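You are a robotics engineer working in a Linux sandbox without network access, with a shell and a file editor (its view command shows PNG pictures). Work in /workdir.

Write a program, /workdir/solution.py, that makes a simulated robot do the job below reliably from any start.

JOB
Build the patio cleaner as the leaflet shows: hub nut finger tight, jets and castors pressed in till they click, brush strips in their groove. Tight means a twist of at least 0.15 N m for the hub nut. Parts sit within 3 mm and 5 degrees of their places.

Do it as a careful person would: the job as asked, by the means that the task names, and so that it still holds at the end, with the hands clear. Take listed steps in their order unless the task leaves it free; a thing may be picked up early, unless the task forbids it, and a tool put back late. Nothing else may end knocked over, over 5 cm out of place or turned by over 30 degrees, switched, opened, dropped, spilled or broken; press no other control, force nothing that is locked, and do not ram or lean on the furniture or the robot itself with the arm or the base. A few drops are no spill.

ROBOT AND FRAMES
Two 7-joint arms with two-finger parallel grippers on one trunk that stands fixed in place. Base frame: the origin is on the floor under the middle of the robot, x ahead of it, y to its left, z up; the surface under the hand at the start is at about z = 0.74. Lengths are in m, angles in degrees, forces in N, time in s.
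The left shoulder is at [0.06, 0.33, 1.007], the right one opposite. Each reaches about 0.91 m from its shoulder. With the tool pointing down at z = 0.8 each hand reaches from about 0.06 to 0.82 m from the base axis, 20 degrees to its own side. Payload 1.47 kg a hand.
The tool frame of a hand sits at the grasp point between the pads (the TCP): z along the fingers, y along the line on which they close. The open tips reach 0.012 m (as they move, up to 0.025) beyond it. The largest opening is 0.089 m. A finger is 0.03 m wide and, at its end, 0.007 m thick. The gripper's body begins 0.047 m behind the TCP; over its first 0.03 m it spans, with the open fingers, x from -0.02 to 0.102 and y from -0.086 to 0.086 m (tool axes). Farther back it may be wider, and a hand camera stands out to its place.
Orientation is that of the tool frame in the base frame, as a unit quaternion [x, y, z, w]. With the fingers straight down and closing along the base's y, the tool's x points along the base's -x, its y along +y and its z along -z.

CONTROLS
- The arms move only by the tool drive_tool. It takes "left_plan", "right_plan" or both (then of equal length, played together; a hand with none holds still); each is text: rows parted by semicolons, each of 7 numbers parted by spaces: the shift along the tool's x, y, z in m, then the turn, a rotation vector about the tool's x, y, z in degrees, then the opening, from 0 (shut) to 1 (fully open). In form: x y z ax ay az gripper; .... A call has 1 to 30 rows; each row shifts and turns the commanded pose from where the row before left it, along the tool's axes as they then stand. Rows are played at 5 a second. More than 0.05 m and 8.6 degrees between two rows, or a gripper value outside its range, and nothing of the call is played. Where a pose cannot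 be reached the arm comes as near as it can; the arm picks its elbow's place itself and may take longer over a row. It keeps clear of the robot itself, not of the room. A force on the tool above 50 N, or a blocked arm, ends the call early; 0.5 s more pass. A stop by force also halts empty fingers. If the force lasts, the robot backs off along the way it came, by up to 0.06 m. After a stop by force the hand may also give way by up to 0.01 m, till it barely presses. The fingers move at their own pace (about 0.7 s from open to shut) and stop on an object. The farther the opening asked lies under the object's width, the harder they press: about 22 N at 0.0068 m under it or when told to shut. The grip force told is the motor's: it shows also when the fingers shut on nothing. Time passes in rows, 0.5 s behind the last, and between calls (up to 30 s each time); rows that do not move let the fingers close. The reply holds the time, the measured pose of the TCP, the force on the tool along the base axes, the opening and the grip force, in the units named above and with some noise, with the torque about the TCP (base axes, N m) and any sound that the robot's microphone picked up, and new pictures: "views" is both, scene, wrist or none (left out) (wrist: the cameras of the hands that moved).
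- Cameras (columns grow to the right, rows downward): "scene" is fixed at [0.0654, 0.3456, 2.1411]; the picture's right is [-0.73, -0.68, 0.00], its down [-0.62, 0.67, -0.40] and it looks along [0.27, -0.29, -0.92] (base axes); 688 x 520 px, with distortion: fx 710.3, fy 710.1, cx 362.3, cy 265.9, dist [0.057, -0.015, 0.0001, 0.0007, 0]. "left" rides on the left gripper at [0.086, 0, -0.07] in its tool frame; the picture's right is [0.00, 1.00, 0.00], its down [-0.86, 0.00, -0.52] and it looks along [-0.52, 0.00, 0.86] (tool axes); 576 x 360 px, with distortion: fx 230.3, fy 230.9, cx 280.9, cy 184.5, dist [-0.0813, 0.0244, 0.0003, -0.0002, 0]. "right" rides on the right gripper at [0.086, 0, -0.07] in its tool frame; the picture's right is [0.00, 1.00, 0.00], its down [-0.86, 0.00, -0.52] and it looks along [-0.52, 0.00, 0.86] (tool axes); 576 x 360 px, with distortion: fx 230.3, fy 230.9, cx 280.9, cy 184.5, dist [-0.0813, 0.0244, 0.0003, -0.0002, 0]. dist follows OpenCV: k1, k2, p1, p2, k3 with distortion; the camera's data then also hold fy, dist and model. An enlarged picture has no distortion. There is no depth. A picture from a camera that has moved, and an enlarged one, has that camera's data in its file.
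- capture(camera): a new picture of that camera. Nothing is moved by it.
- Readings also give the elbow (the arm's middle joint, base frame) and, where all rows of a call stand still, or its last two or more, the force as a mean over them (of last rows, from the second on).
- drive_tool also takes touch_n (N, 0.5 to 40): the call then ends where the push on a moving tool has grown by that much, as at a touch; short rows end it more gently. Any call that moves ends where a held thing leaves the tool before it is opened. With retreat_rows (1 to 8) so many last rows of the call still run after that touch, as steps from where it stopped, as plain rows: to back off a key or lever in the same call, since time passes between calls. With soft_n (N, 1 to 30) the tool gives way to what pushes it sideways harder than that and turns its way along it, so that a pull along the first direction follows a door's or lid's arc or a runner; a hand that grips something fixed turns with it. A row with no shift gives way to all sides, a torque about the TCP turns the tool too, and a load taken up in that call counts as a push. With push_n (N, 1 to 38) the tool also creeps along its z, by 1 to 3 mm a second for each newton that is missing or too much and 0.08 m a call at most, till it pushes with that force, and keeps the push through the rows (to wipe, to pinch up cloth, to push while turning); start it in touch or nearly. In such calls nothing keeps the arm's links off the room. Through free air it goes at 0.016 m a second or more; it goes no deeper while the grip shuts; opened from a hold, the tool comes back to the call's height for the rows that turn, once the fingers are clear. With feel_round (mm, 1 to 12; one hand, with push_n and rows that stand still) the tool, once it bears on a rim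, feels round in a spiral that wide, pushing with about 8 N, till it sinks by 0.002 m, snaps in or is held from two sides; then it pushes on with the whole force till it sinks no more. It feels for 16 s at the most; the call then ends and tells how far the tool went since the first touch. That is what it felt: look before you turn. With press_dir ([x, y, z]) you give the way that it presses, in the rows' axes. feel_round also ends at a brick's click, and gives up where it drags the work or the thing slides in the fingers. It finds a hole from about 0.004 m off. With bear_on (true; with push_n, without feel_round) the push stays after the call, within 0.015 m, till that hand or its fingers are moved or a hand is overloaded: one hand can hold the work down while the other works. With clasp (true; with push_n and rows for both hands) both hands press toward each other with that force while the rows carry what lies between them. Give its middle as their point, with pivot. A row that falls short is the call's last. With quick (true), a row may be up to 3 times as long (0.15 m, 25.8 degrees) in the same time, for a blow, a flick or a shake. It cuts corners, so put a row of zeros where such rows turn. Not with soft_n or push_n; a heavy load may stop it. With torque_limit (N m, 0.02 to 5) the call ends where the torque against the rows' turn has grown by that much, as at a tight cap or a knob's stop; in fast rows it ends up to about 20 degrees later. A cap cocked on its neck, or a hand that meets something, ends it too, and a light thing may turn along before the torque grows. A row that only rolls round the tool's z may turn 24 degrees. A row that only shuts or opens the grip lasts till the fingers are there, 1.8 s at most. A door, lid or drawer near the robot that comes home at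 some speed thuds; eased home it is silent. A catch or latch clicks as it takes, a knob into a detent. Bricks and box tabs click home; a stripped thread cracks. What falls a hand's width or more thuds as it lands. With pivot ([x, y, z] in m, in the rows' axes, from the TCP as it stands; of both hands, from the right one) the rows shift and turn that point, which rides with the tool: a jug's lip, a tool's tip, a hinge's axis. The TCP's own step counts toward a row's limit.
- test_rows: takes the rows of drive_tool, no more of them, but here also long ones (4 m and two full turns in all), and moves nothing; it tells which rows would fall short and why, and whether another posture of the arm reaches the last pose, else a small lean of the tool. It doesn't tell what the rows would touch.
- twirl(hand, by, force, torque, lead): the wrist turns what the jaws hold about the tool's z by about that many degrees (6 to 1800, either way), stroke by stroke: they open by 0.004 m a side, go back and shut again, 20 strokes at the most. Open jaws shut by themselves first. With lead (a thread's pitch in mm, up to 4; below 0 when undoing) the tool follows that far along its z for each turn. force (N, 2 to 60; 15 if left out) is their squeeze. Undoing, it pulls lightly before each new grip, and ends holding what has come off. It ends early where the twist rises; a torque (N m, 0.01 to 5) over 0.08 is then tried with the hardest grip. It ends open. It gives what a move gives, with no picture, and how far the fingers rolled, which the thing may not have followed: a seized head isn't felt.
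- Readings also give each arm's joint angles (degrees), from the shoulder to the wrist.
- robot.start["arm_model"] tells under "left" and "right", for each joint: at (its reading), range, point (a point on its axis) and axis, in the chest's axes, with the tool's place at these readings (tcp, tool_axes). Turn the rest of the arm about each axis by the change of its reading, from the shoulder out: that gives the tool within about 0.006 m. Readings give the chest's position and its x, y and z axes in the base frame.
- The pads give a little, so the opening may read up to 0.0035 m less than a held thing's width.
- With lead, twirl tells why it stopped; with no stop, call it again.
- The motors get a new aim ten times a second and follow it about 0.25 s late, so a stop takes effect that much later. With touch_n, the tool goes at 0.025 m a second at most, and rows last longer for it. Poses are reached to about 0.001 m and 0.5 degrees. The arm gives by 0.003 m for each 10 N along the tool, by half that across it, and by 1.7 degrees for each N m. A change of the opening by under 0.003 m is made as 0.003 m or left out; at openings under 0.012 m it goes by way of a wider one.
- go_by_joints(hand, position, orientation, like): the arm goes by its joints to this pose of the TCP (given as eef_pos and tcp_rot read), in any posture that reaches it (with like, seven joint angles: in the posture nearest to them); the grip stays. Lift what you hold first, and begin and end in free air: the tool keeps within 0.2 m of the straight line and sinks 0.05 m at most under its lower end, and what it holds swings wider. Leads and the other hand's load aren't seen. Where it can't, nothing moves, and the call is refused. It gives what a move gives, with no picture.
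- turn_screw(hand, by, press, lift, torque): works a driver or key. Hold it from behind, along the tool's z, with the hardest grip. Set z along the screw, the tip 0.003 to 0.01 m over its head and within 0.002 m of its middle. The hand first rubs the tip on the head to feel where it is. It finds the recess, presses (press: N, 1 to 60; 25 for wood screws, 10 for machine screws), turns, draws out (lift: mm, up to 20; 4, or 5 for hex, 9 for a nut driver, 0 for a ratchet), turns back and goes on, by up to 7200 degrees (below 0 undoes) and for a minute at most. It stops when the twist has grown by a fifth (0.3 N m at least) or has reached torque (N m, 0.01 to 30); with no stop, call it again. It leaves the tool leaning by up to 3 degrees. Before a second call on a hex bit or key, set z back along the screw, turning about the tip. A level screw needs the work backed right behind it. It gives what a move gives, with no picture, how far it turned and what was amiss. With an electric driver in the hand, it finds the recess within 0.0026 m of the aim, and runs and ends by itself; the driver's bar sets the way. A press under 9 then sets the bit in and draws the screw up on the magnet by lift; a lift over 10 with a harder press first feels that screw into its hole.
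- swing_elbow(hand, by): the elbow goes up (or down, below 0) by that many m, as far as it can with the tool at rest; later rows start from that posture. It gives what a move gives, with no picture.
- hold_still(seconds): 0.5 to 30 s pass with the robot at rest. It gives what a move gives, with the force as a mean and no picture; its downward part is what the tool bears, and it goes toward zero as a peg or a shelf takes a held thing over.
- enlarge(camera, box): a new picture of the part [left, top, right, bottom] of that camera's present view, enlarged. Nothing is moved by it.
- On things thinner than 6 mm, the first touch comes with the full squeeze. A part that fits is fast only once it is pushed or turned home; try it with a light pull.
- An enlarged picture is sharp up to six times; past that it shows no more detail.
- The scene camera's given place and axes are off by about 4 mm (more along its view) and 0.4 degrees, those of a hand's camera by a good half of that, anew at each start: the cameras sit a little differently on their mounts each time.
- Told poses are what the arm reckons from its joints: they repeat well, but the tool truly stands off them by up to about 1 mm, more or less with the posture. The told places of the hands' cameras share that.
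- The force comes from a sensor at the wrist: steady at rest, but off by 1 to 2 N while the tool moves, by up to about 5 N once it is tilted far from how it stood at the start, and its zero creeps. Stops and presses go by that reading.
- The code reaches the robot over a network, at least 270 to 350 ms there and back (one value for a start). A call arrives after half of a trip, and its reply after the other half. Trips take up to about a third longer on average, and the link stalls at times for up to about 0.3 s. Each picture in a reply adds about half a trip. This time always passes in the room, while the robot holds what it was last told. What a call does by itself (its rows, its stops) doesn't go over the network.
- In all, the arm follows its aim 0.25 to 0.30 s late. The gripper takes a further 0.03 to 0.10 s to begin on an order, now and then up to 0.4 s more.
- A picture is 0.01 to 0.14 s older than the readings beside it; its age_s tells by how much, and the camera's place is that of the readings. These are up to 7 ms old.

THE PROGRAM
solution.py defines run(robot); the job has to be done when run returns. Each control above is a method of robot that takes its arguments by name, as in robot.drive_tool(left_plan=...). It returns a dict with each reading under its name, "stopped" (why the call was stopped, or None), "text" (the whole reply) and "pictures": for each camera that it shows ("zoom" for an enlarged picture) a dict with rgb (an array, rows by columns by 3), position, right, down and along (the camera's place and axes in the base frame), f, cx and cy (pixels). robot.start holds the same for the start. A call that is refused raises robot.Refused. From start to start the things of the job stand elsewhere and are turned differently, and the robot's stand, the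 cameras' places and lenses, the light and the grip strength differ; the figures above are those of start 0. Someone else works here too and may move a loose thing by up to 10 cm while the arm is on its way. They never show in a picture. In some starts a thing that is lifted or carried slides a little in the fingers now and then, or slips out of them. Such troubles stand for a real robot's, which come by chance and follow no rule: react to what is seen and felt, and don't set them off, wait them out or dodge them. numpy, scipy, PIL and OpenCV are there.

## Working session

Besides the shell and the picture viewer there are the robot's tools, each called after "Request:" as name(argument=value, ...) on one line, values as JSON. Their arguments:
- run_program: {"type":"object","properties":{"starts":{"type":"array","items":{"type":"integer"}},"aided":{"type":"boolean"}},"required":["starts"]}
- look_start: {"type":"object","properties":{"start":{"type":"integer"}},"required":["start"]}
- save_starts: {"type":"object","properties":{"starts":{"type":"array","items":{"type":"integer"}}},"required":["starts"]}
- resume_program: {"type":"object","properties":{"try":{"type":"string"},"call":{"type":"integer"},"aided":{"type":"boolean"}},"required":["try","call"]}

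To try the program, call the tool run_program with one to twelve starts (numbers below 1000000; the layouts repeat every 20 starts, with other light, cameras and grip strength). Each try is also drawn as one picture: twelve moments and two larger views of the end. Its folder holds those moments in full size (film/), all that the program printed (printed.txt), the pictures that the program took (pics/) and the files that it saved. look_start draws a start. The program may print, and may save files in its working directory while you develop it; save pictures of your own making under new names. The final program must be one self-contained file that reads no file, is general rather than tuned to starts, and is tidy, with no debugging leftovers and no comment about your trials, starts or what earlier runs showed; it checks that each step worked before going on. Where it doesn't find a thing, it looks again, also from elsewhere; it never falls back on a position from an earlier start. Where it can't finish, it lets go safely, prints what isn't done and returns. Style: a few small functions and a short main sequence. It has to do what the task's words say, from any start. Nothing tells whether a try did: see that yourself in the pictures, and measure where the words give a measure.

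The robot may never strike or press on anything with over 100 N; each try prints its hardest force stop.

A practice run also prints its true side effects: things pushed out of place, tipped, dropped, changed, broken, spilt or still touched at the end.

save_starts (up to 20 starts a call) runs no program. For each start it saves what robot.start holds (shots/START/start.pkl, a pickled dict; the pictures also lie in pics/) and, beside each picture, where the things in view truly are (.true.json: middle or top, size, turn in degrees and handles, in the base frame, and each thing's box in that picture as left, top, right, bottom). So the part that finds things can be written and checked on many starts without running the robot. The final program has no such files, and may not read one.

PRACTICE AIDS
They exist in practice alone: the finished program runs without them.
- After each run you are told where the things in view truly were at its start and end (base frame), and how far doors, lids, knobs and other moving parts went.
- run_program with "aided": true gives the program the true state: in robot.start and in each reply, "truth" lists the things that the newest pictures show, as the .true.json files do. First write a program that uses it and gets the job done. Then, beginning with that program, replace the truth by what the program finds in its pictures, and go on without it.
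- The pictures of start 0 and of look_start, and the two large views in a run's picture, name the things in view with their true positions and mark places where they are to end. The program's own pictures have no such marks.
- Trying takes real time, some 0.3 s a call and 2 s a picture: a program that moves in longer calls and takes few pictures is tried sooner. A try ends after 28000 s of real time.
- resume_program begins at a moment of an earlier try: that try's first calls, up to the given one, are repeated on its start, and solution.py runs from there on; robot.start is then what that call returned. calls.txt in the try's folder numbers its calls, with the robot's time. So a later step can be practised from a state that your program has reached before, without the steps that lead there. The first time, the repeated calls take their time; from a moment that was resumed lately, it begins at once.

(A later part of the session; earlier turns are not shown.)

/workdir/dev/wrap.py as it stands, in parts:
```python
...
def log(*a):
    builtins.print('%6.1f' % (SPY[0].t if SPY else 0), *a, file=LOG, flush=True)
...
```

```bash
cd /workdir; cat src/f_plan.py
```

```text
# ---------------------------------------------------------------- room for the hand

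def hull(low, high, pitch):
    return np.vstack([block(low, high, pitch), -block(np.negative(high), np.negative(low), pitch)])


def gripper_skin(opening, width):
    """Points on the gripper, and on the room that its fingers sweep as they shut to a width."""
    tip, inner, outer = fingertips(width), width / 2, opening / 2
    knuckle = hull((-26, 4, -80), (26, 88, tip - 42), 12)
    knuckle[:, 1] *= np.interp(knuckle[:, 2], (-52, tip - 42), (62 + 0.28 * opening, outer + 33)) / 88
    half = np.vstack([hull((-15, inner, tip - 8), (15, outer + 6.5, tip), 4.5),
                      hull((-15, inner, tip - 42), (15, outer + 13, tip - 8), 9), knuckle,
                      hull((-58, 6, -150), (44, 51, -72), 18), hull((38, 5, -112), (118, 24, -52), 12),
                      hull((-72, 14, -330), (72, 72, -145), 36)])
    half = np.unique(half.round(2), axis=0)
    return np.vstack([half, half * (1, -1, 1)])


def release_skin(width):
    """The room that the gripper needs to let go of a part, less a little where the pads lie on it."""
    return gripper_skin(width + 8, width + 4)


def loaded_skin(hand):
    skin = gripper_skin(hand.width, hand.width)
    return np.vstack([skin, hand.held.cloud[::5]]) if hand.held else skin


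class Room:
    """The heights of everything on the table, grown sideways by several margins."""
    COSTS = {1: np.inf, 2: 5, 4: 1.5, 8: 0.5}

    def __init__(self, world):
        points, heights = world.obstacles(), world.floor.copy()
        np.maximum.at(heights.ravel(), self.cells(points), points[:, 2].astype(np.float32))
        heights = cv2.morphologyEx(heights, cv2.MORPH_CLOSE, np.ones((5, 5)))
        discs = [cv2.getStructuringElement(cv2.MORPH_ELLIPSE, (2 * margin + 1,) * 2) for margin in self.COSTS]
        self.heights = [cv2.dilate(heights, disc).ravel() for disc in discs]

    @staticmethod
    def cells(points):
        x, y = np.rint(points[..., 0]).clip(0, 1099), np.rint(points[..., 1] + 800).clip(0, 1599)
        return (1600 * x + y).astype(int)

    def tightness(self, poses, skin, lift=1.3):
        """A cost for each pose that grows as the skin nears things sideways; infinite where it meets them."""
        points = np.einsum('nij,mj->nmi', poses[:, :3, :3], skin, optimize=True) + poses[:, None, :3, 3]
        cells, lowest = self.cells(points), points[..., 2] - lift
        return np.sum([np.where((heights[cells] > lowest).any(1), cost, 0)
                       for heights, cost in zip(self.heights, self.COSTS.values())], 0)

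    def burden(self, hand, poses, skin, lift=1.3):
        """The effort and the tightness of poses together."""
        costs = hand.effort(poses).ravel()
        for chunk in np.array_split(np.flatnonzero(costs < np.inf), 1 + len(costs) // 300):
            costs[chunk] += self.tightness(poses.reshape(-1, 4, 4)[chunk], skin, lift)
        return costs.reshape(poses.shape[:-2])

    def gaps(self, height):
        """For each cell, how far it is from anything higher than this."""
        return ndimage.distance_transform_edt(self.heights[0].reshape(1100, 1600) < height).ravel()

    def hides(self, target, offsets):
        """Whether something stands in the line of sight from these offsets to the target."""
        rays = target + unit(offsets)[:, None] * np.arange(30, 150, 4)[:, None]
        return (self.heights[-1][self.cells(rays)] > rays[..., 2]).any(1)


def way_to(hand, room, goal):
    """A route up, across and down to a pose, no higher than it has to be."""
    skin = loaded_skin(hand)
    for height in range(860, 1100, 20):
        corners = [raised(pose, max(height - pose[2, 3], 0)) for pose in (hand.aim, goal)]
        across = hand.route(corners, 20)[len(hand.route(corners[:1], 20)) - 1:]
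        if not room.tightness(np.array(across), skin, 12).any():
            break
    return hand.route([*corners, goal]) + [goal] * 2


def travel(hand, world, goal):
    """Goes to a pose, once more from a fresh posture if the arm gets tangled; tells whether it got there."""
    room, held = Room(world), hand.held
    for again in (False, True):
        arrived = hand.drive(way_to(hand, room, goal))
        if arrived and (again or np.abs(hand.angles - hand.posture(goal)[0])[4:].max() < 90):
            if hand.reply[hand.side + '_elbow'][2] < 1.15:
                hand.send('swing_elbow', hand=hand.side, by=0.3)
            hand.catch_up()
            return True
        if hand.held is not held:
            return False
        hand.untangle()
    hand.setbacks.append(goal)
    return False


def view_pose(target, offset, yaw):
    """The tool's pose that has its camera at an offset from the target, and the target clear of the fingers."""
    sight = apply(downward(yaw) @ turn('y', -18), UP)
    return shift(*target + offset) @ rotation(swing(sight, -offset)) @ downward(yaw) @ shift(*-MOUNT[:3, 3])


def go_to_view(hand, world, target, offset, yaws, dislike=lambda offsets: 0):
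    """Takes the camera to an offset from the target, or as near to that as the arm and the room allow."""
    detours = np.mgrid[-240:241:60, -240:241:60, :1].reshape(3, -1).T
    offsets = offset + np.repeat(detours[length(detours) < 260], len(yaws), 0)
    poses = np.array([view_pose(target, eye, yaw) for eye, yaw in zip(offsets, itertools.cycle(yaws))])
    costs = (length(offsets - offset) / 15 + np.abs(wrap(heading(poses) - heading(hand.aim))) / 90
             + Room(world).burden(hand, poses, loaded_skin(hand), 25) + dislike(offsets))
    if costs.min() < np.inf:
        travel(hand, world, poses[costs.argmin()])


def middle_of(points):
    return (points.min(0) + points.max(0)) / 2


def one_view(hand, world, points, offset, yaws=range(-135, 136, 45)):
    go_to_view(hand, world, middle_of(points), offset, yaws)
    return hand.picture(points)


def two_views(hand, world, *subjects):
    """For each subject (some points), two close pictures from well apart, with a free sight of the first."""
    target, room, views = middle_of(subjects[0]), Room(world), []

    def dislike(offsets):
        return 15 * (room.hides(target, offsets) + sum(length(target + offsets - view[0].eye) < 110 for view in views))

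    for side in np.array([75, -75]) * (1 if hand.aim[1, 3] > target[1] else -1):
        go_to_view(hand, world, target, np.array([0, side, 200]), range(-135, 136, 45), dislike)
        views.append([hand.picture(points) for points in subjects])
    return list(zip(*views))


# ---------------------------------------------------------------- ways to hold and to place a part

# For each kind: the height and width at which it is gripped; how far over its seat it meets the deck, and is let go.
GRIPPED = {'bearing': (5, 32), 'sleeve': (5, 22.2), 'bar': (7, 29.2), 'nut': (6, 28.2),
           'jet': (7, 17.8), 'castor': (11, 25.6), 'strip': (21, 7.6)}
ENTRY = {'bearing': (48, 5), 'sleeve': (38, 2), 'bar': (28, 2), 'nut': (11, 8.8),
         'jet': (10.3, 4.5), 'castor': (14.5, 4), 'strip': (7.3, 0)}
# Where the pads can lie on a part: how far off their middle, how far past it with their tips, and the risk of that.
PADS = np.array([(side, depth, (side / 8) ** 2 + (8 - depth) / 4 + 6 * (depth < 3) + 20 * (abs(side) > 10))
                 for side in (0, -5, 5, -10, 10, -14, 14) for depth in (8, 5.5, 3, 1)])
Way = collections.namedtuple('Way', 'cost hand start end width opening to_seat', defaults=[True])


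def release_poses(world, kind):
    spins = range(0, 360, {'strip': 360, 'bar': 180}.get(kind, 15))
    poses = [world.deck @ seat @ turn('z', spin) for seat in world.free_seats(kind) for spin in spins]
    return raised(np.reshape(poses, (-1, 4, 4)), ENTRY[kind][1])


def pinches(part):
    """Kinds of grip, the best first: the width, and frames in the part whose y axis the fingers close along."""
    height, width = GRIPPED[part.kind]
    up, (bottom, top) = part.pose[2, :3], np.percentile(part.shape.cloud[:, 2], (0, 100))
    spots = [along_arc(angle) for angle in ((0, -10, 10, -20, 20, -33, 33) if part.kind == 'strip' else (0,))]
    endwise = top - bottom, [spot @ shift(0, 0, (top + bottom) / 2) @ turn('x', roll)
                             for spot in spots[:1] + spots[5:] for roll in (90, -90)]
    if part.kind in LONG:
        across = [spot @ shift(0, 0, height) @ turn('z', yaw) for spot in spots[:5] for yaw in (0, 180)]
        return [(width, across), endwise]
    spins = [turn('z', azimuth(up) + yaw) for yaw in range(0, 360, 15)]
    stem = [(9.5, [shift(0, 0, bottom + 4) @ spin for spin in spins])] if part.kind in LYING else []
    return [(width, [shift(0, 0, height) @ spin for spin in spins]), endwise, *stem]


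def grasp_poses(part, width, frames):
    """Tool poses that pinch the part at these frames, and a cost for each that grows with the risk of a slip."""
    steepest = 30 if part.kind in LONG or part.pose[2, 2] > 0.95 else 70
    tip, cloud, poses, costs = fingertips(width), part.cloud[::4], [], []
    offsets = np.array([shift(side, 0, depth - tip) for side, depth, _ in PADS])
    askew = np.abs([(part.pose @ pinch)[2, 1] for pinch in frames])
    for pinch, slope in zip(frames, askew):
        _, across, _, middle = (part.pose @ pinch)[:3].T
        along = unit(across * across[2] - UP)
        for slant in range(-steepest, steepest + 1, 10) if slope < min(askew.min() + 0.3, 0.75) else ():
            centred = frame(np.c_[np.cross(across, along), across, along], middle) @ turn('y', slant)
            x, y, z = apply(inverse(centred), cloud).T
            fouled = (np.abs(y) > width / 2 + 3) & (np.abs(x - PADS[:, :1]) < 17) & (z < PADS[:, 1:2] + 2)
            poses.extend(centred @ offsets)
            costs.extend(np.where(fouled.any(1), np.inf, abs(pinch[0, 3]) / 20 + 4 * slope + PADS[:, 2]))
    return np.reshape(poses, (-1, 4, 4)), np.array(costs)


def grasps(hand, room, part, pinch, daring):
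    """The poses for a kind of grip that a hand has room for, the best first, with their openings and costs."""
    (width, _), (poses, risks), plays = pinch, grasp_poses(part, *pinch), np.array([10, 6.5, 3.5])
    poses, risks = poses[risks < daring], risks[risks < daring]
    costs = np.array([risks + (10 - play) / 2 + room.burden(hand, poses, gripper_skin(width + play, width))
                      for play in plays])
    best = np.argsort(costs.min(0))[:np.isfinite(costs).any(0).sum()]
    return poses[best], width + plays[costs.argmin(0)[best]], costs.min(0)[best]


def transfers(hand, room, part, pinch, daring, targets, surcharges=0):
    """A few easy ways for a hand to take a part to one of the target poses with a kind of grip."""
    starts, openings, costs = (values[:120000 // len(targets)] for values in grasps(hand, room, part, pinch, daring))
    ends = (targets[None] @ (inverse(part.pose) @ starts)[:, None]).reshape(-1, 4, 4)
    totals = (costs[:, None] + hand.effort(ends).reshape(-1, len(targets)) + surcharges).ravel()
    skin, ways = release_skin(pinch[0]), []
    totals[room.tightness(ends, skin[ConvexHull(skin).vertices]) == np.inf] = np.inf
    order = np.argsort(totals)[:min(8000, np.isfinite(totals).sum())]
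    for chunk in np.array_split(order, 1 + len(order) // 400):
        if len(ways) < 6:
            totals[chunk] += room.tightness(ends[chunk], skin)
            ways += [Way(totals[i], hand, starts[i // len(targets)], ends[i], pinch[0], openings[i // len(targets)])
                     for i in chunk[np.argsort(totals[chunk])][:60:10] if totals[i] < np.inf]
    return ways


def pushers():
    """Poses of the shut fingers that reach below the origin, just behind it, and a cost for each."""
    skin, poses, costs = gripper_skin(0, 0), [], []
    for roll, slant, depth, aside in itertools.product(range(0, 360, 90), (0, -25, 25), (4, 7, 10), (0, -8, 8)):
        tool = turn('x', slant) @ downward(roll)
        x, y, z = apply(tool, skin).T
        low = z < z.min() + depth
        poses.append(shift(-4 - x[low].max(), aside - y[low].mean(), -depth - z.min()) @ tool)
        costs.append((12 + 2 * abs(aside)) / np.ptp(y[low]) * 4 - depth / 2)
    return np.array(poses), np.array(costs)


def shoves(hand, world, part):
    """Paths for the shut fingers that push a part into the open, and a cost for each."""
    room, (poses, risks), paths, costs = Room(world), pushers(), [], []
    gaps = room.gaps(part.cloud[:, 2].min() + 4)
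    for yaw, far in itertools.product(range(0, 360, 15), (30, 60)):
        ahead = shift(*part.middle) @ turn('z', yaw)
        x, y, z = apply(inverse(ahead), part.cloud).T
        behind, top = x[np.abs(y) < 17].min(), z[np.abs(y) < 17].max()
        passed = gaps[room.cells(part.cloud + np.linspace(0, far, 7)[:, None, None] * ahead[:3, 0])]
        astray = ~world.is_open(apply(ahead, [(far + 30, 0, 0)]))
        paths.extend(np.stack([ahead @ shift(behind + step, 0, top) @ poses for step in (0, far / 2, far + 4)], 1))
        costs.extend(risks + 200 * np.mean(passed == 0) - min(passed[-1].min(), 25) / 2 + far / 30 + 50 * astray)
    return paths, costs + room.burden(hand, np.array(paths), gripper_skin(0, 0)).mean(1)


def onward_costs(hands, world, kind, poses):
    """How hard it would be to take a part to a seat from each of these poses, which differ in place and yaw."""
    part, room, seats = Part(kind, poses[0]), Room(world), release_poses(world, kind)
    width, frames = pinches(part)[0]
    starts, risks = grasp_poses(part, width, frames)
    costs, skin = np.full(len(poses), 30.0), gripper_skin(width + 10, width)
    risks += room.tightness(starts, skin)
    best = np.arange(0, len(risks), len(PADS)) + risks.reshape(-1, len(PADS)).argmin(1)
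    best = best[np.argsort(risks[best])[:30]]
    grips = inverse(part.pose) @ starts[best]
    for hand in hands:
        finishes = room.burden(hand, seats[None] @ grips[:, None], release_skin(width)).min(1, initial=np.inf)
        for grip, finish in zip(grips, risks[best] + finishes):
            if finish < 20:
                costs = np.minimum(costs, finish + room.burden(hand, poses @ grip, skin))
    return costs


def free_spots(world, part):
    """Level places on the table with room for a part, and a cost for each."""
    spots = apply(world.board, np.mgrid[-150:111:37, -450:451:45, :1].reshape(3, -1).T)
    radius = length(part.cloud - part.middle).max()
    gaps = cKDTree(world.obstacles()[:, :2]).query(spots[:, :2])[0] - radius
    level = np.ptp([world.ground(spots + corner) for corner in around(0, radius + 5, radius + 5)], axis=0) == 0
    costs = (np.maximum(50 - gaps, 0) / 10 + length(spots - (part.middle + world.deck[:3, 3]) / 2) / 150
             + 20 * ~level + 99 * (gaps < 8) + 6 * sum(length(spots - snag) < 70 for snag in world.snags))
    spots[:, 2] = world.ground(spots)
    best = np.argsort(costs)[:45]
    return spots[best], costs[best]


def is_cradled(part):
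    """Whether a part is a strip that lies on its back, to which it would roll back from any slant."""
    return part.kind == 'strip' and part.pose[2, 1] < -0.7


def lay_downs(hands, world, part, count):
    """Poses from which a part, once let go, comes to lie handily for a new grip, and a cost for each.

    It may be let go at a slant, to fall the rest of the way. An upturned part gets onto its side first.
    """
    def tilted(angle, drop=0):
        pose = turn('x', angle) @ turn('z', 90 - upside)
        cloud = apply(pose, part.shape.cloud)
        return shift(*-cloud.mean(0)[:2], 0.5 + drop - cloud[:, 2].min()) @ pose

    tilt, home = angle_between(part.pose[:3, 2], UP), LYING.get(part.kind, 0)
    goal, upside, slants = home, azimuth(part.pose[2, :3]), () if is_cradled(part) else (22, 29)
    if tilt > home + 135:
        goal, upside, slants = (90, -90, (43,)) if part.kind == 'strip' else (90, upside, (10,))
    releases = [(tilted(goal), 0), (tilted(tilt), abs(tilt - home) / 4)]
    releases += [(tilted(goal + np.copysign(slant, tilt - goal), drop), slant / 10 + drop / 2)
                 for slant in slants for drop in (0, 5, 10) if slant < abs(tilt - goal)]
    spots, costs = free_spots(world, part)
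    places = np.array([shift(*spot) @ turn('z', yaw) for spot in spots for yaw in range(0, 360, 30)])
    costs = np.repeat(costs, 12) + onward_costs(hands, world, part.kind, places @ tilted(home, -1.2))
    best = np.argsort(costs)[:count // len(releases)]
    return (np.vstack([places[best] @ pose for pose, _ in releases]),
            np.concatenate([costs[best] + cost for _, cost in releases]))
```

```bash
cd /workdir; cat src/d_world.py
```

```text
# ---------------------------------------------------------------- the workplace

def block(low, high, pitch):
    """Points on the top and the walls of a box."""
    axes = [np.linspace(a, b, 2 + int((b - a) / pitch)) for a, b in zip(low, high)]
    points = np.array(list(itertools.product(*axes)))
    return points[np.any(points == high, 1) | np.any(points[:, :2] == low[:2], 1)]


LYING, LONG = {'jet': 93, 'castor': 90}, ('bar', 'strip')


def stances(kind):
    """The ways a part can rest on a level surface, each with a well-coloured spot of it over the origin."""
    if kind == 'strip':
        spot, turns = (0, 0, 15), [(yaw, roll) for yaw in range(0, 360, 10) for roll in (0, 90, -90, 180)]
    elif kind == 'bar':
        spot, turns = (83, 0, 15), [(yaw, 0) for yaw in range(0, 360, 3)]
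    elif kind in ('jet', 'castor'):
        spot, turns = (0, 0, 8), [(0, 0), (0, 180), *itertools.product(range(0, 360, 24), (LYING[kind], 125))]
    else:
        spot, turns = (0, 0, 5), [(0, 0), *itertools.product(range(0, 360, 45), (35, 90) if kind == 'nut' else (35,))]
    poses = [turn('z', yaw) @ turn('x', roll) @ shift(*np.negative(spot)) for yaw, roll in turns]
    return [shift(0, 0, -apply(pose, SHAPES[kind].cloud)[:, 2].min()) @ pose for pose in poses]


STANCES = {kind: stances(kind) for kind in ('jet', 'strip', 'castor', 'bar', 'bearing', 'nut', 'sleeve')}
COUNTS = {'bearing': 1, 'sleeve': 1, 'bar': 1, 'nut': 1, 'jet': 2, 'castor': 4, 'strip': 4}
GUESSES = {'bearing': 4, 'sleeve': 2, 'bar': 2, 'nut': 2, 'jet': 5, 'castor': 16, 'strip': 4}
SEATS = {'bearing': [shift(0, 0, 10)], 'sleeve': [shift(0, 0, 20.2)], 'bar': [shift(0, 0, 30.4) @ turn('z', 90)],
         'nut': [shift(0, 0, 47.2)], 'castor': [lug @ shift(0, 0, 42) for lug in LUGS],
         'strip': [turn('z', angle) @ shift(0, 111, 34) for angle in range(0, 360, 90)]}
BASKET = block((74, -620, 0), (400, -404, 85), 4.5)
FIXTURES = np.vstack([block((60, -339, 8), (96, -147, 18), 3), block((-16, -277, 8), (19, -188, 12), 3),
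                      BASKET[length(np.maximum(BASKET[:, :2] * (-1, 1) + (94, 424), 0)) < 21]])
LEAFLET = apply(SLOPE, block((0, -210, 1), (297, 210, 2), 4.5))
DECK_BODY = np.vstack([Piece(None, [(6, 91, 95), (30, 103, 119), (41.5, 103, 119)]).skin(3)[0],
                       Piece(None, [(6, 0, 20), (14, 0, 20), (14.1, 0, 6), (58, 0, 5)]).skin(3)[0],
                       *[apply(lug, block((-17, -12, 26), (11, 12, 41.5), 3)) for lug in LUGS]])


class Part:
    def __init__(self, kind, pose, quality=1.0):
        self.kind, self.shape, self.pose, self.quality = kind, SHAPES[kind], pose, quality

    @property
    def place(self):
        return self.pose[:3, 3]

    @property
    def cloud(self):
        return apply(self.pose, self.shape.cloud)

    @property
    def middle(self):
        return self.cloud.mean(0)

    def gap(self, other):
        return cKDTree(other.cloud).query(self.cloud[::3])[0].min()

    def overlaps(self, other):
        return np.mean(cKDTree(other.cloud).query(self.cloud[::3], distance_upper_bound=5)[0] < 4) > 0.3


class World:
    """What is known about the table: the board, the deck, the leaflet, the loose and the built-in parts.

    Built-in parts have their poses in the deck's frame. Phantoms are sightings that a closer look didn't bear
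    out, snags are places from which a part could not be taken straight to its seat. Till the leaflet has been
    seen, the hands keep clear of all the room behind the board.
    """

    def __init__(self, deck):
        self.loose, self.built, self.phantoms, self.snags = [], [], [], []
        self.vantages = itertools.cycle((0, 70, -70))
        self.leaflet = shift(deck[0, 3] + 160, deck[1, 3], TABLE)
        self.lay_out(deck)

    def lay_out(self, deck):
        """Places the board and its racks round the deck as it was found; the hands stay between the table's ends."""
        self.board = self.deck = deck
        cells = np.moveaxis(np.mgrid[:1100, -800:800, :1], 0, -1)[:, :, 0]
        self.floor = np.where(np.abs(cells[..., 1] - deck[1, 3]) < 760, self.ground(cells), 2000).astype(np.float32)

    def ground(self, points):
        x, y, _ = np.moveaxis(apply(inverse(self.board), points), -1, 0)
        in_deck = length(np.asarray(points)[..., :2] - self.deck[:2, 3]) < 95
        return np.where(in_deck, BOARD + 6, np.where((np.abs(x + 20) < 155) & (np.abs(y) < 360), BOARD, TABLE))

    def rested(self, part):
        """The pose nearest to a part's own in which it lies level on the ground."""
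        axis, middle = part.pose[:3, 2], part.middle
        tilt = min((0, LYING.get(part.kind, 90), 180), key=lambda tilt: abs(tilt - angle_between(axis, UP)))
        level = rotation(unit(swing(UP, axis)) * (tilt - angle_between(axis, UP)))
        pose = about(middle, level) @ part.pose
        return raised(pose, self.ground(middle) - apply(pose, part.shape.cloud)[:, 2].min())

    def is_open(self, points):
        """Whether points are over the table and not behind the leaflet or in the bin."""
        x, y, _ = apply(inverse(self.board), points).T
        behind, beside, _ = apply(inverse(self.leaflet), points).T
        return (x > -215) & (np.abs(y) < 560) & ((x < 80) | (y > -404)) & ((behind < 0) | (np.abs(beside) > 210))

    def is_under_deck(self, part):
        """Whether a part has rolled under the deck's rim or a lug."""
        middle = apply(inverse(self.deck), part.middle)
        return length(middle[:2]) > 100 and middle[2] < 20 and length((DECK_BODY - middle)[:, :2]).min() < 7

    def deck_shape(self):
        """The deck with the castors that cover its lugs by now."""
        castors = [part for part in self.built if part.kind == 'castor']
        covers = [Piece(None, piece.rows, part.pose) for part in castors for piece in part.shape.pieces[:2]]
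        return Shape(3, *DECK.pieces, *covers)

    def fixed_points(self):
        return np.vstack([apply(self.board, FIXTURES), apply(self.leaflet, LEAFLET), apply(self.deck, DECK_BODY),
                          *[apply(self.deck, part.cloud) for part in self.built]])

    def obstacles(self):
        return np.vstack([self.fixed_points(), *[part.cloud for part in self.loose]])

    def lacks(self, kind):
        return COUNTS[kind] - sum(part.kind == kind for part in self.built)

    def is_due(self, kind):
        return kind == next(filter(self.lacks, COUNTS))

    def crowding(self, part):
        """The loose part that lies closest to this one, if it leaves little room for a finger."""
        close = [other for other in self.loose if other is not part and part.gap(other) < 18]
        return min(close, key=part.gap, default=None)

    def bar_poses(self):
        """The pose of the bar in the base frame, once it is built in."""
        return [self.deck @ part.pose for part in self.built if part.kind == 'bar']

    def swing_from(self, part):
        """How far to turn the built-in bar to get it away from a part in the deck; None if there is no need."""
        for bar in self.bar_poses():
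            place = apply(inverse(bar), part.middle)
            angle = azimuth(place) % 180 - 90
            if length(place) < 100 and abs(angle) > 25:
                return np.clip(angle, -70, 70)

    def turn_bar(self, angle):
        for part in self.built:
            if part.kind in ('bar', 'jet'):
                part.pose = turn('z', angle) @ part.pose

    def free_seats(self, kind):
        """The poses, in the deck's frame, that still lack a part of this kind."""
        seats = SEATS.get(kind) or [bar.pose @ socket for bar in self.built if bar.kind == 'bar' for socket in SOCKETS]
        taken = [part.place for part in self.built if part.kind == kind]
        return [seat for seat in seats if all(length(place - seat[:3, 3]) > 60 for place in taken)]

    def seat_of(self, part):
        """The pose, in the base frame, of the free seat that is nearest to a part."""
        return min(self.deck @ self.free_seats(part.kind), key=lambda seat: length(seat[:3, 3] - part.place))

    @staticmethod
    def doubt(parts):
        """Lets these parts give way to any that are seen from now on."""
        for part in parts:
            part.quality = min(part.quality, 0.38)

    def add(self, parts):
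        """Notes loose parts; of those that claim the same room, or are too many, the clearest stay."""
        known, self.loose = self.loose, []
        parts = [part for part in parts
                 if not any(other.kind == part.kind and other.overlaps(part) for other in self.phantoms)]
        for part in sorted(known + parts, key=lambda part: -part.quality):
            if (sum(other.kind == part.kind for other in self.loose) < self.lacks(part.kind)
                    and not any(part.overlaps(other) or other.overlaps(part) for other in self.loose)):
                self.loose.append(part)


def spin_fit(pictures, shape, guess, yaws):
    """Fits a level thing that may have been turned by about one of these angles."""
    doubt = (2, 2, 1, 0.1, 0.1, 2)
    pose, _ = best_of(fit(pictures, shape, guess @ turn('z', yaw), doubt, reaches=(2, 1)) for yaw in yaws)
    return fit(pictures, shape, pose, doubt)


def find_deck(picture, shape, guess, reach):
    """The deck, which shows as a plain disc on the teal board, within a reach of a guess; and how clear it is."""
    steps = np.moveaxis(np.mgrid[-400:401:4, -400:401:4, 25:26], 0, -1)[:, :, 0]
    radius = np.hypot(*np.mgrid[-160:161:4, -160:161:4])
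    beside, within = (radius > 125) & (radius < 160), radius < 105
    teal = picture.read(picture.log[..., 1] - picture.log[..., 0], guess[:3, 3] + steps)
    contrast = cv2.filter2D(teal, -1, beside / beside.sum() - within / within.sum()) * (length(steps) < reach)
    x, y, _ = steps.reshape(-1, 3)[contrast.argmax()]
    guess, _ = fit([picture], shape, shift(x, y, 0) @ guess, (8, 8, 3, 0.1, 0.1, 1), span=12)
    pose, clear = spin_fit([picture], shape, guess, range(-42, 45, 3))
    return shift(*pose[:2, 3], BOARD) @ turn('z', azimuth(pose[:3, 0])), clear


def find_leaflet(picture, deck):
    """The middle of the leaflet's foot, found from the two dark drawings in its lowest row, and how clear it is."""
    disc, halo = (np.vstack([face(0, 1, 0).circle(r, 0, 7)[0] for r in radii]) for radii in ((15, 29), (42,)))
    marks = [apply(SLOPE, np.vstack([mark + (48, side, 0) for side in (100, -102)])) for mark in (disc, halo)]
    feet = np.mgrid[140:320:3, -140:140:4, 0:1].reshape(3, -1).T + (*deck[:2, 3], TABLE)
    guesses = []
    for yaw in range(-18, 19, 2):
        inner, outer = (feet[:, None] + apply(turn('z', yaw), mark) for mark in marks)
        dark = [picture.read(picture.colours['dark'], points).mean(1) for points in (inner, outer)]
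        contrast = (dark[0] - dark[1]) * picture.shows(outer).all(1)
        guesses.append((shift(*feet[contrast.argmax()]) @ turn('z', yaw), contrast.max()))
    (guess, _), doubt = best_of(guesses), (8, 8, 0.05, 0.02, 0.02, 2)
    return best_of(fit([picture], LEAFLET_PRINT, guess @ turn('z', yaw), doubt, 12, (3, 2, 1.5, 1))
                   for yaw in (-3, -1.5, 0, 1.5, 3))


def calibrate(pictures, deck):
    """The camera's true place on the hand, the deck's pose and the colour of its floor, from several views."""
    poses = [fit([picture], DECK, deck, (6, 1), span=9)[0] for picture in pictures]
    marks, floor = DECK.cloud[::len(DECK.cloud) // 12], DECK.pieces[0].skin(10)[0][None]
    doubt = np.array([3, 3, 3, 0.4, 0.4, 0.4, 50, 50, 0.3, 0.05, 0.05, 20])

    def misses(x):
        pixels = [picture.project(apply(deck @ nudge(x[6:]), marks), picture.tool @ MOUNT @ nudge(x[:6]))
                  - picture.project(apply(pose, marks)) for picture, pose in zip(pictures, poses)]
        return np.r_[np.ravel(pixels) / 2, x / doubt]

    solved = least_squares(misses, np.zeros(12))
    greys = [picture.read(picture.log, apply(pose, floor))[0] for picture, pose in zip(pictures, poses)]
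    return MOUNT @ nudge(solved.x[:6]), np.median(greys, (0, 1)), deck @ nudge(solved.x[6:])


def likely_places(picture, world, kind):
    """Places on the table, a few mm apart, that have the main colour of a kind, and how common it is round each."""
    pitch, colour = round(4 * picture.density), picture.colours[SHAPES[kind].paints[0][0]]
    nearby, common = (cv2.blur(colour, (size * pitch,) * 2)[::pitch, ::pitch] for size in (3, 13))
    places = picture.onto(pitch * np.argwhere(nearby > 0.1)[:, ::-1], BOARD + 10)
    places[:, 2] = world.ground(places)
    return places[world.is_open(places)], common[nearby > 0.1][world.is_open(places)]


def along_arc(angle):
    """The motion of a strip along its own curve."""
    return about((0, -111, 0), turn('z', angle))


LOOKALIKES = {'strip': [along_arc(angle) for angle in range(-9, 10, 3)],
              'nut': [np.eye(4), shift(0, 0, 12.9) @ turn('x', 180)]}


def refine(pictures, world, kind, guess):
    """The part that fits best near a guess; it lies level on the ground unless the pictures speak against that.

    An upturned nut shows all the edges of an upright one and more, so a near tie goes to it.
    """
    shape, motions = SHAPES[kind], LOOKALIKES.get(kind, [np.eye(4)])
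    results = [judge(pictures, shape, guess @ motion, (2, 3), reaches=(2, 1)) for motion in motions]
    guess, _ = best_of((pose, quality * (1 - 0.06 * pose[2, 2])) for pose, quality in results)
    free = Part(kind, *judge(pictures, shape, guess, (2, 6), span=3))
    level = Part(kind, *judge(pictures, shape, world.rested(free), (2, 2, 0.3, 0.2, 0.2, 6), span=3))
    return level if level.quality > 0.92 * free.quality else free


def find_parts(pictures, world, kinds):
    """The loose parts of these kinds that all the pictures show."""
    found = []
    for picture in pictures:
        picture.blot(world.fixed_points(), ('brass', 'shiny', 'white', 'grey'))
        for part in world.built:
            picture.blot(apply(world.deck, part.cloud), picture.colours)
    for kind in kinds:
        shape, poses, (places, common) = SHAPES[kind], STANCES[kind], likely_places(pictures[0], world, kind)
        steps, stride = np.c_[places, 0 * places], 1 + len(shape.paints[0][1]) // 100
        if not len(places):
            continue
        match = np.array([np.divide(*np.sum([colour_match(p, shape, pose, steps, stride) for p in pictures], 0))
                          for pose in poses]) - common
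        for _ in range(8):
            if match.max() < 0.22:
                break
            near = length(places - places[match.max(0).argmax()]) < 14
            local = match * near
            guesses = [shift(*places[local[i].argmax()]) @ poses[i] for i in np.argsort(-local.max(1))[:GUESSES[kind]]
                       if local[i].max() > 0.7 * local.max()]
            if kind == 'strip' or len(pictures) > 1:
                guesses = [settle(pictures, shape, guess, (4, 6)) for guess in guesses]
            pose, _ = best_of(judge(pictures, shape, guess, (3, 8), reaches=(2, 1.5, 0.8)) for guess in guesses)
            part = refine(pictures, world, kind, pose)
            if part.quality > 0.25:
                found.append(part)
            if part.quality > 0.35:
                for picture in pictures:
                    picture.blot(part.cloud, picture.colours)
                near |= length(places[:, None, :2] - part.cloud[::9, :2]).min(1) < 14
            match[:, near] = 0
    return found
```

```bash
cd /workdir; cat dev/trace.py | head -120; cat dev/wrap.py | head -70; sed -n 200,204p runs/039_start81/log.txt | cut -c1-260
```

```text
_PREV = {}
def trace(name, show):
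    f = globals()[name]
    def g(*a, **k):
        t0 = time.process_time(); _PREV[name + '_in'] = copy.copy(getattr(a[0], 'held', None)); r = f(*a, **k)
        try: msg = show(r, *a, **k)
        except Exception as e: msg = 'SHOWERR %r' % e
        if msg is not None: log('%s z%d #%d [%.0fs]' % (name, SPY[0].k, SPY[0].n, time.process_time() - t0), msg)
        return r
    globals()[name] = g
def state(world): return dict(deck=world.deck, board=world.board, leaflet=world.leaflet, loose=[(p.kind, p.pose, p.quality) for p in world.loose], built=[(p.kind, p.pose, p.quality) for p in world.built])
def _toolstr(h, T): return '%s %s lean %.0f cam%+.0f roll %.0f' % (h.side[0], T[:3, 3].round().astype(int), angle_between(T[:3, 2], -UP), np.degrees(np.arcsin(T[2, 0])), wrap(heading(T) - azimuth(T[:3, 3] - h.shoulder)))
def _insp(r, h, w, p):
    keep('insp%03d' % (SPY[0].k - 1), kind=p.kind, pose=p.pose, found=r and r.pose, **state(w))
    return 'NONE for %s %s q%.2f' % (p.kind, p.place.round(), p.quality) if r is None else '%s q%.2f' % (versus(r.kind, r.pose), r.quality)
def _fp(r, pics, w, kinds):
    if len(pics) == 1: keep('tile%03d' % pics[0].k, **state(w))
def _mh(r, h):
    g = _PREV['measure_held_in']
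    keep('held%03d' % SPY[0].k, kind=g.kind, guess=g.pose, pose=h.held.pose, width=h.width)
    return '%s q%.2f slide %s' % (versus(g.kind, h.aim @ h.held.pose), _PREV['fit'][1], difference(g.pose, h.held.pose))
def _cw(r, hs, w, p, *a):
    if r is None: return 'NONE'
    return 'c%.1f %s w%.0f+%.0f in hand %s%s' % (r.cost, _toolstr(r.hand, r.start), r.width, r.opening - r.width, apply(inverse(r.start) @ p.pose, GRIPPED[p.kind][0] * UP), '' if r.to_seat else ' RELAY ' + _toolstr(r.hand, r.end))
_fit = fit
def fit(*a, **k):
    _PREV['fit'] = _fit(*a, **k); return _PREV['fit']
trace('find_workplace', lambda r, h: r and '%s %s %.0f' % (r.deck[:2, 3], r.leaflet[:2, 3], azimuth(r.leaflet[:3, 0])))
trace('calibrate', lambda r, *a: '%s %s' % (difference(MOUNT, r[0]), versus('deck', r[2])))
trace('find_parts', _fp)
trace('scan', lambda r, h, w, *a: ' '.join('%s(%d,%d)%.2f' % (p.kind[:3], *p.place[:2], p.quality) for p in w.loose))
trace('inspect', _insp)
trace('choose_way', _cw)
trace('pick', lambda r, h, w, p, g: '%s w%.1f fit q%.2f d %s' % ('ok' if h.held else 'FAILED', h.width, _PREV['fit'][1], difference(p.pose, _PREV['fit'][0])))
trace('measure_held', _mh)
trace('follow_deck', lambda r, w, pics, *a, **k: (keep('deck%03d' % pics[-1].k, ks=[p.k for p in pics], **state(w)), '%s %s' % (r, versus('deck', w.deck, pics[-1].truth)))[1])
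trace('line_up', lambda r, h, *a: 'LOST' if r is None else _toolstr(h, r))
trace('lower_in', lambda r, h, end, *a: '%s off %s' % (r, h.aim[:3, 3] - end[:3, 3]))
trace('lower_strip', lambda r, h, end, *a: '%s off %s' % (r, h.aim[:3, 3] - end[:3, 3]))
trace('tap_in', lambda r, h, end, *a: '%s off %s' % (r, h.aim[:3, 3] - end[:3, 3]))
trace('lay_down', lambda r, h, w, p: 'LOST' if r is None else '%s %s tilt %.0f %s' % (r.kind, r.place, angle_between(r.pose[:3, 2], UP), _toolstr(h, h.aim)))
trace('hand_over', lambda r, h, w: '%s -> %s %s' % (h.side, r.side, r.held and versus('strip', r.aim @ r.held.pose)))
trace('shove', lambda r, h, w, p: '%s from %s by %s q%.1f' % (p.kind, p.place, r.place - p.place, r.quality))
_let_go = let_go
def let_go(hand, back=0):
    if not back or hand.held.kind not in ('strip', 'bearing'): return _let_go(hand, back)
    aside = hand.held.middle[0] * (hand.width > 20)
    part, hand.held = Part(hand.held.kind, hand.aim @ hand.held.pose), None
    def snap_(tag):
        aim = hand.aim; hand.picture(room_of(part.cloud, 15)); hand.aim = aim
        log('  release', tag, 'z%d' % SPY[0].k, _toolstr(hand, hand.pose), 'w%.1f' % hand.width, versus(part.kind, part.pose))
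    snap_('before'); hand.grip(hand.width + 8); snap_('opened')
    clear = hand.aim @ (shift(-45 * np.sign(aside), 0, 0) if abs(aside) > 30 else shift(0, 0, -back))
    hand.move(clear, raised(clear, 15), stride=6); snap_('back')
    hand.move(raised(hand.aim, 40))
    return part
trace('swing_bar', lambda r, h, w, a: 'SWUNG %.0f %s' % (a, versus('bar', w.bar_poses()[0])))
trace('shift_deck', lambda r, h, w, p: 'SHIFTED %s' % versus('deck', w.deck))
trace('has_tipped', lambda r, *a: 'TIPPED' if r else None)
trace('press_home', lambda r, *a: r)
trace('screw_down', lambda r, *a: r)
trace('look_at_seat', lambda r, h, w, p: '%s q%.2f off %s %s' % (versus(r.kind, r.pose), r.quality, r.place - w.seat_of(r)[:3, 3], ['bar %.1f' % azimuth(p.pose[:3, 0]) for p in w.built if p.kind == 'bar' and r.kind == 'jet']))
trace('travel', lambda r, h, w, g: None if r else 'SHORT %s miss %s q %s' % (_toolstr(h, g), difference(g, h.pose), np.round(h.angles).astype(int)))
def _inst(r, hs, w, k):
    _PREV['hands'], _PREV['world'] = hs, w
    keep('state%04d' % SPY[0].n, cal=[(h.mount, h.grey) for h in hs], **state(w)); return '======== %s %s' % (k, r)
trace('install', _inst)
_run = run
def run(robot):
    try: _run(Spy(robot))
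    except Exception:
        import traceback; log(traceback.format_exc())
    finally:
        T = robot.capture(camera='scene').get('truth') or []
        log('END', SPY[0].n, [(t['name'].split()[-1], t['centre'], t['yaw'], t['tilt']) for t in T if 'deck' in t['name'] or 'bar' in t['name']])


# ======== dev wrapper
import pickle, time, builtins
np.set_printoptions(precision=1, suppress=True, linewidth=220)
LOG = open('log.txt', 'w')
def log(*a):
    builtins.print('%6.1f' % (SPY[0].t if SPY else 0), *a, file=LOG, flush=True)
SPY = []
MID = {'castor': (0, 0, 6), 'jet': (0, 0, 1.5), 'bearing': (0, 0, 5), 'sleeve': (0, 0, 5), 'nut': (0, 0, 6.5), 'bar': (0, 0, 8), 'strip': (0, -12.3, 15.5), 'deck': (0, 0, 29)}
PLAIN = ('eef_pos', 'tcp_rot', 'ft_force', 'torque', 'grip_width', 'gripper_force', 'joint angles', 'elbow')
class Spy:
    def __init__(s, robot):
        s.r, s.start, s.Refused, s.n, s.k, s.t, s.truth = robot, robot.start, robot.Refused, 0, 0, 0, []
        SPY.append(s)
    def __getattr__(s, name):
        def f(**kw):
            try: r = getattr(s.r, name)(**kw)
            except s.Refused as e: log('   REFUSED', name, e); raise
            s.n += 1; s.t = r.get('t', s.t) or s.t
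            if name == 'enlarge':
                s.k += 1; s.truth = r.get('truth') or []; r['pictures']['zoom']['truth'] = s.truth; r['pictures']['zoom']['k'] = s.k
                return r
            side = kw.get('hand') or ('left' if 'left_plan' in kw else 'right')
            extra = ['touched' if 'changed by as much' in l else l[:150] for l in r['text'].split('\n') if not l.startswith(('chest', 't:')) and l.split(':')[0].split('_', 1)[-1] not in PLAIN and 'joints allow' not in l and 'mean force' not in l and 'stops so far' not in l and 'every row is in reach' not in l]
            opts = {k: v for k, v in kw.items() if 'plan' not in k and k not in ('hand', 'press_dir', 'position', 'like', 'orientation')}
            if name == 'test_rows':
                if extra: log('   #%d test_rows' % s.n, extra[:1])
            elif (extra or opts) and name != 'swing_elbow':
                log('   #%d %s %s' % (s.n, side[0], name if name != 'drive_tool' else ''), opts, np.array(r[side + '_eef_pos']) * 1000, 'w%.1f' % (r[side + '_grip_width'] * 1000), 'F', np.array(r[side + '_ft_force']), 'q', np.round(r[side + '_joint angles']).astype(int), extra)
            return r
        return f
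def versus(kind, pose, truth=None):
    c = apply(pose, MID[kind]); T = [t for t in (SPY[0].truth if truth is None else truth) if kind in t['name']]
    if not T: return '%s %s (no truth)' % (kind, c)
    t = min(T, key=lambda t: length(np.array(t['centre']) * 1000 - c))
    return '%s %s err %s tilt %.0f/%d yaw %.1f/%.1f' % (kind, c.round().astype(int), c - np.array(t['centre']) * 1000, angle_between(pose[:3, 2], UP), t['tilt'], azimuth(pose[:3, 0]), t['yaw'])
_init = Picture.__init__
def _pinit(s, data, mount=MOUNT, grey=None):
    _init(s, data, mount, grey); s.truth = data.get('truth'); s.k = data.get('k')
    d = {k: v for k, v in data.items()}; d['mount'], d['grey'] = mount, grey
    pickle.dump(d, open('z%03d.pkl' % s.k, 'wb'))
Picture.__init__ = _pinit
def keep(name, **kw): pickle.dump(kw, open(name + '.pkl', 'wb'))
1491.7    #578 r  {} [297.8  38.6 948.9] w25.6 F [ 0.  -1.3  0.1] q [  10   65   98   96  115  -95 -175] ['right hand out of reach, approached as far as the arm can: row 12 (row 12: joint 6, 7 at its end (1 is at the shoulder); short by 0.004 m and 2.0 degr']
1492.8    REFUSED go_by_joints it found no way there; nothing moved
1495.2    REFUSED go_by_joints it found no way there; nothing moved
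1495.2 travel z141 #580 [0s] SHORT r [324  95 838] lean 49 cam-49 roll 119 miss [ -46.4  -89.4  168.9   51.7   27.  -111.9] q [   3   44   92   96  136  -87 -139]
1495.2 measure_held z142 #581 [0s] castor [274  -1 982] err [ 0.9 -1.8 -0.2] tilt 49/50 yaw -21.1/70.0 q0.74 slide [ 0.   0.   0.  -0.1  0.   0.1]
```

```bash
cd /workdir; sed -n 190,225p runs/039_start81/log.txt | cut -c1-230; for d in runs/03[3459]_start*; do python3 - "$d" <<'E'
import sys,re
d=sys.argv[1]; prev={}
for l in open(d+'/log.txt'):
    m=re.search(r'#(\d+) ([lr]) .* q \[([-\d\s]+)\]',l)
    if not m: continue
    q=list(map(int,m.group(3).split())); s=m.group(2)
    if q[5]<0 and prev.get(s,1)>=0: print(d[5:],l[:7],s,q, 'out of reach' in l)
    prev[s]=q[5]
E
done; grep -c REFUSED runs/03[3459]_start*/log.txt | grep -v ':0'
```

```text
1467.8    REFUSED go_by_joints it found no way there; nothing moved
1471.8    #570 r  {} [327.8  33.3 925.5] w25.6 F [ 1.  -1.4 -0.1] q [  12   60   90  112   95  -95 -175] ['right hand out of reach, approached as far as the arm can: row 14 (row 14: joint 6, 7 at its end (1 is at the shoulder); sh
1473.7    REFUSED go_by_joints it found no way there; nothing moved
1478.1    REFUSED go_by_joints it found no way there; nothing moved
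1478.1 travel z139 #572 [0s] SHORT r [323  95 839] lean 50 cam-50 roll 120 miss [ -25.6 -102.6  168.    54.8   26.2 -114.5] q [  -1   43   90   96  137  -86 -140]
1478.1 measure_held z140 #573 [0s] castor [294 -14 982] err [ 0.2 -1.1 -0.2] tilt 49/50 yaw -24.7/66.0 q0.73 slide [-0.8  1.1  0.5  0.  -1.4 -0. ]
1478.1 follow_deck z141 #574 [0s] True deck [443  -1 778] err [ 0.1  0.  -0.8] tilt 0/0 yaw -0.2/-90.0
1483.6    #575 r  {} [310.6  46.  928.8] w25.6 F [ 0.9 -1.4 -0.2] q [  15   60   90  109   98  -95 -176] ['right hand out of reach, approached as far as the arm can: row 13 (row 13: joint 6, 7 at its end (1 is at the shoulder); sh
1484.6    REFUSED go_by_joints it found no way there; nothing moved
1488.1    REFUSED go_by_joints it found no way there; nothing moved
1491.7    #578 r  {} [297.8  38.6 948.9] w25.6 F [ 0.  -1.3  0.1] q [  10   65   98   96  115  -95 -175] ['right hand out of reach, approached as far as the arm can: row 12 (row 12: joint 6, 7 at its end (1 is at the shoulder); sh
1492.8    REFUSED go_by_joints it found no way there; nothing moved
1495.2    REFUSED go_by_joints it found no way there; nothing moved
1495.2 travel z141 #580 [0s] SHORT r [324  95 838] lean 49 cam-49 roll 119 miss [ -46.4  -89.4  168.9   51.7   27.  -111.9] q [   3   44   92   96  136  -87 -139]
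1495.2 measure_held z142 #581 [0s] castor [274  -1 982] err [ 0.9 -1.8 -0.2] tilt 49/50 yaw -21.1/70.0 q0.74 slide [ 0.   0.   0.  -0.1  0.   0.1]
1495.2 follow_deck z143 #582 [1s] True deck [443  -1 778] err [ 0.3 -0.2 -0.8] tilt 0/0 yaw -0.1/-90.0
1500.6    #583 r  {} [292.1  34.7 955.1] w25.6 F [ 0.1 -1.4  0. ] q [   9   65   98   97  116  -94 -175] ['right hand out of reach, approached as far as the arm can: row 12 (row 12: joint 6, 7 at its end (1 is at the shoulder); sh
1501.6    REFUSED go_by_joints it found no way there; nothing moved
1504.1    REFUSED go_by_joints it found no way there; nothing moved
1507.4    #586 r  {} [288.8  31.5 963.7] w0.0 F [-0.4 -1.2  0.6] q [   8   57   94   96  123  -90 -173] ['heard: thud', 'stopped in row 10 (right hand): the held thing left the tool; the commanded pose is now the measured one']
1507.4 travel z143 #586 [0s] SHORT r [325  89 838] lean 49 cam-49 roll 135 miss [-35.7 -57.4 125.3  30.9  44.7 -88.8] q [   8   57   94   96  123  -90 -173]
1507.4 line_up z143 #586 [2s] LOST
1528.9 scan z145 #594 [6s] str(544,258)0.61 str(300,270)0.51 str(467,260)0.49 str(378,250)0.49 cas(275,-154)0.48
1544.3 inspect z147 #598 [1s] castor [ 275 -148  763] err [-0.6 -0.5 -0.9] tilt 90/90 yaw 173.7/174.0 q0.50
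1544.3 choose_way z147 #599 [3s] c25.6 r [ 272 -131  783] lean 33 cam-29 roll 36 w26+10 in hand [-0.   0.  23.9]
1564.0    #606 r  {'touch_n': 4} [ 274.  -131.   783.9] w36.0 F [ 0.7 -0.4  1.7] q [ 50   5   9 147 -31  56   4] []
1566.8 pick z148 #608 [0s] ok w25.6 fit q0.64 d [ 1.  -0.4  0.5  0.  -0.  -1. ]
1576.2 measure_held z149 #612 [0s] castor [348  96 827] err [ 1.  -0.4 -0.2] tilt 1/1 yaw -75.4/-150.0 q0.69 slide [ 0.4  0.7 -0.3  0.2 -0.3  0.5]
1576.2 follow_deck z150 #613 [0s] True deck [444  -1 779] err [ 0.9 -0.   0.4] tilt 0/0 yaw -0.2/-90.0
1576.2 line_up z150 #613 [1s] r [369  94 819] lean 60 cam+60 roll 126
1581.4    #615 r  {'touch_n': 6} [368.9  94.7 818.6] w25.6 F [-1.4 -1.6  0.8] q [  32   63   10   57   28  108 -142] []
1581.4 lower_in z150 #615 [0s] True off [0. 0. 0.]
1581.4 measure_held z151 #616 [0s] castor [349  95 803] err [ 0.7  0.4 -0.1] tilt 1/2 yaw -74.9/-150.0 q0.69 slide [ 0.2  0.4 -0.6 -0.3 -0.6 -1. ]
1598.6    #623 r  {'touch_n': 3} [348.6  96.7 845.1] w0.0 F [ 0.  -1.5  1.5] q [ 72  18 -18 116   7  47  -5] ['touched']
1600.8    #624 r  {'push_n': 14} [349.   97.4 844.1] w0.0 F [-0.5 -2.3 14.5] q [ 72  18 -17 117   8  46  -5] []
1603.2    #625 r  {'push_n': 19} [348.6  96.8 843.4] w0.0 F [-1.9 -5.9 20.4] q [ 72  18 -17 117   8  46  -5] ['heard: snap']
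033_start42 1185.7  r [127, -47, -118, 133, 38, -10, -73] False
034_start74  992.7  r [-77, 47, 76, 147, 50, -12, 46] False
039_start81 1461.2  r [74, 19, -1, 129, 100, -41, -176] True
039_start99 1038.8  r [-33, 44, 47, 123, 23, -9, -69] False
runs/033_start40/log.txt:2
runs/033_start47/log.txt:2
runs/033_start51/log.txt:1
runs/034_start58/log.txt:4
runs/034_start74/log.txt:12
runs/039_start81/log.txt:10
runs/039_start88/log.txt:1
runs/039_start92/log.txt:1
```

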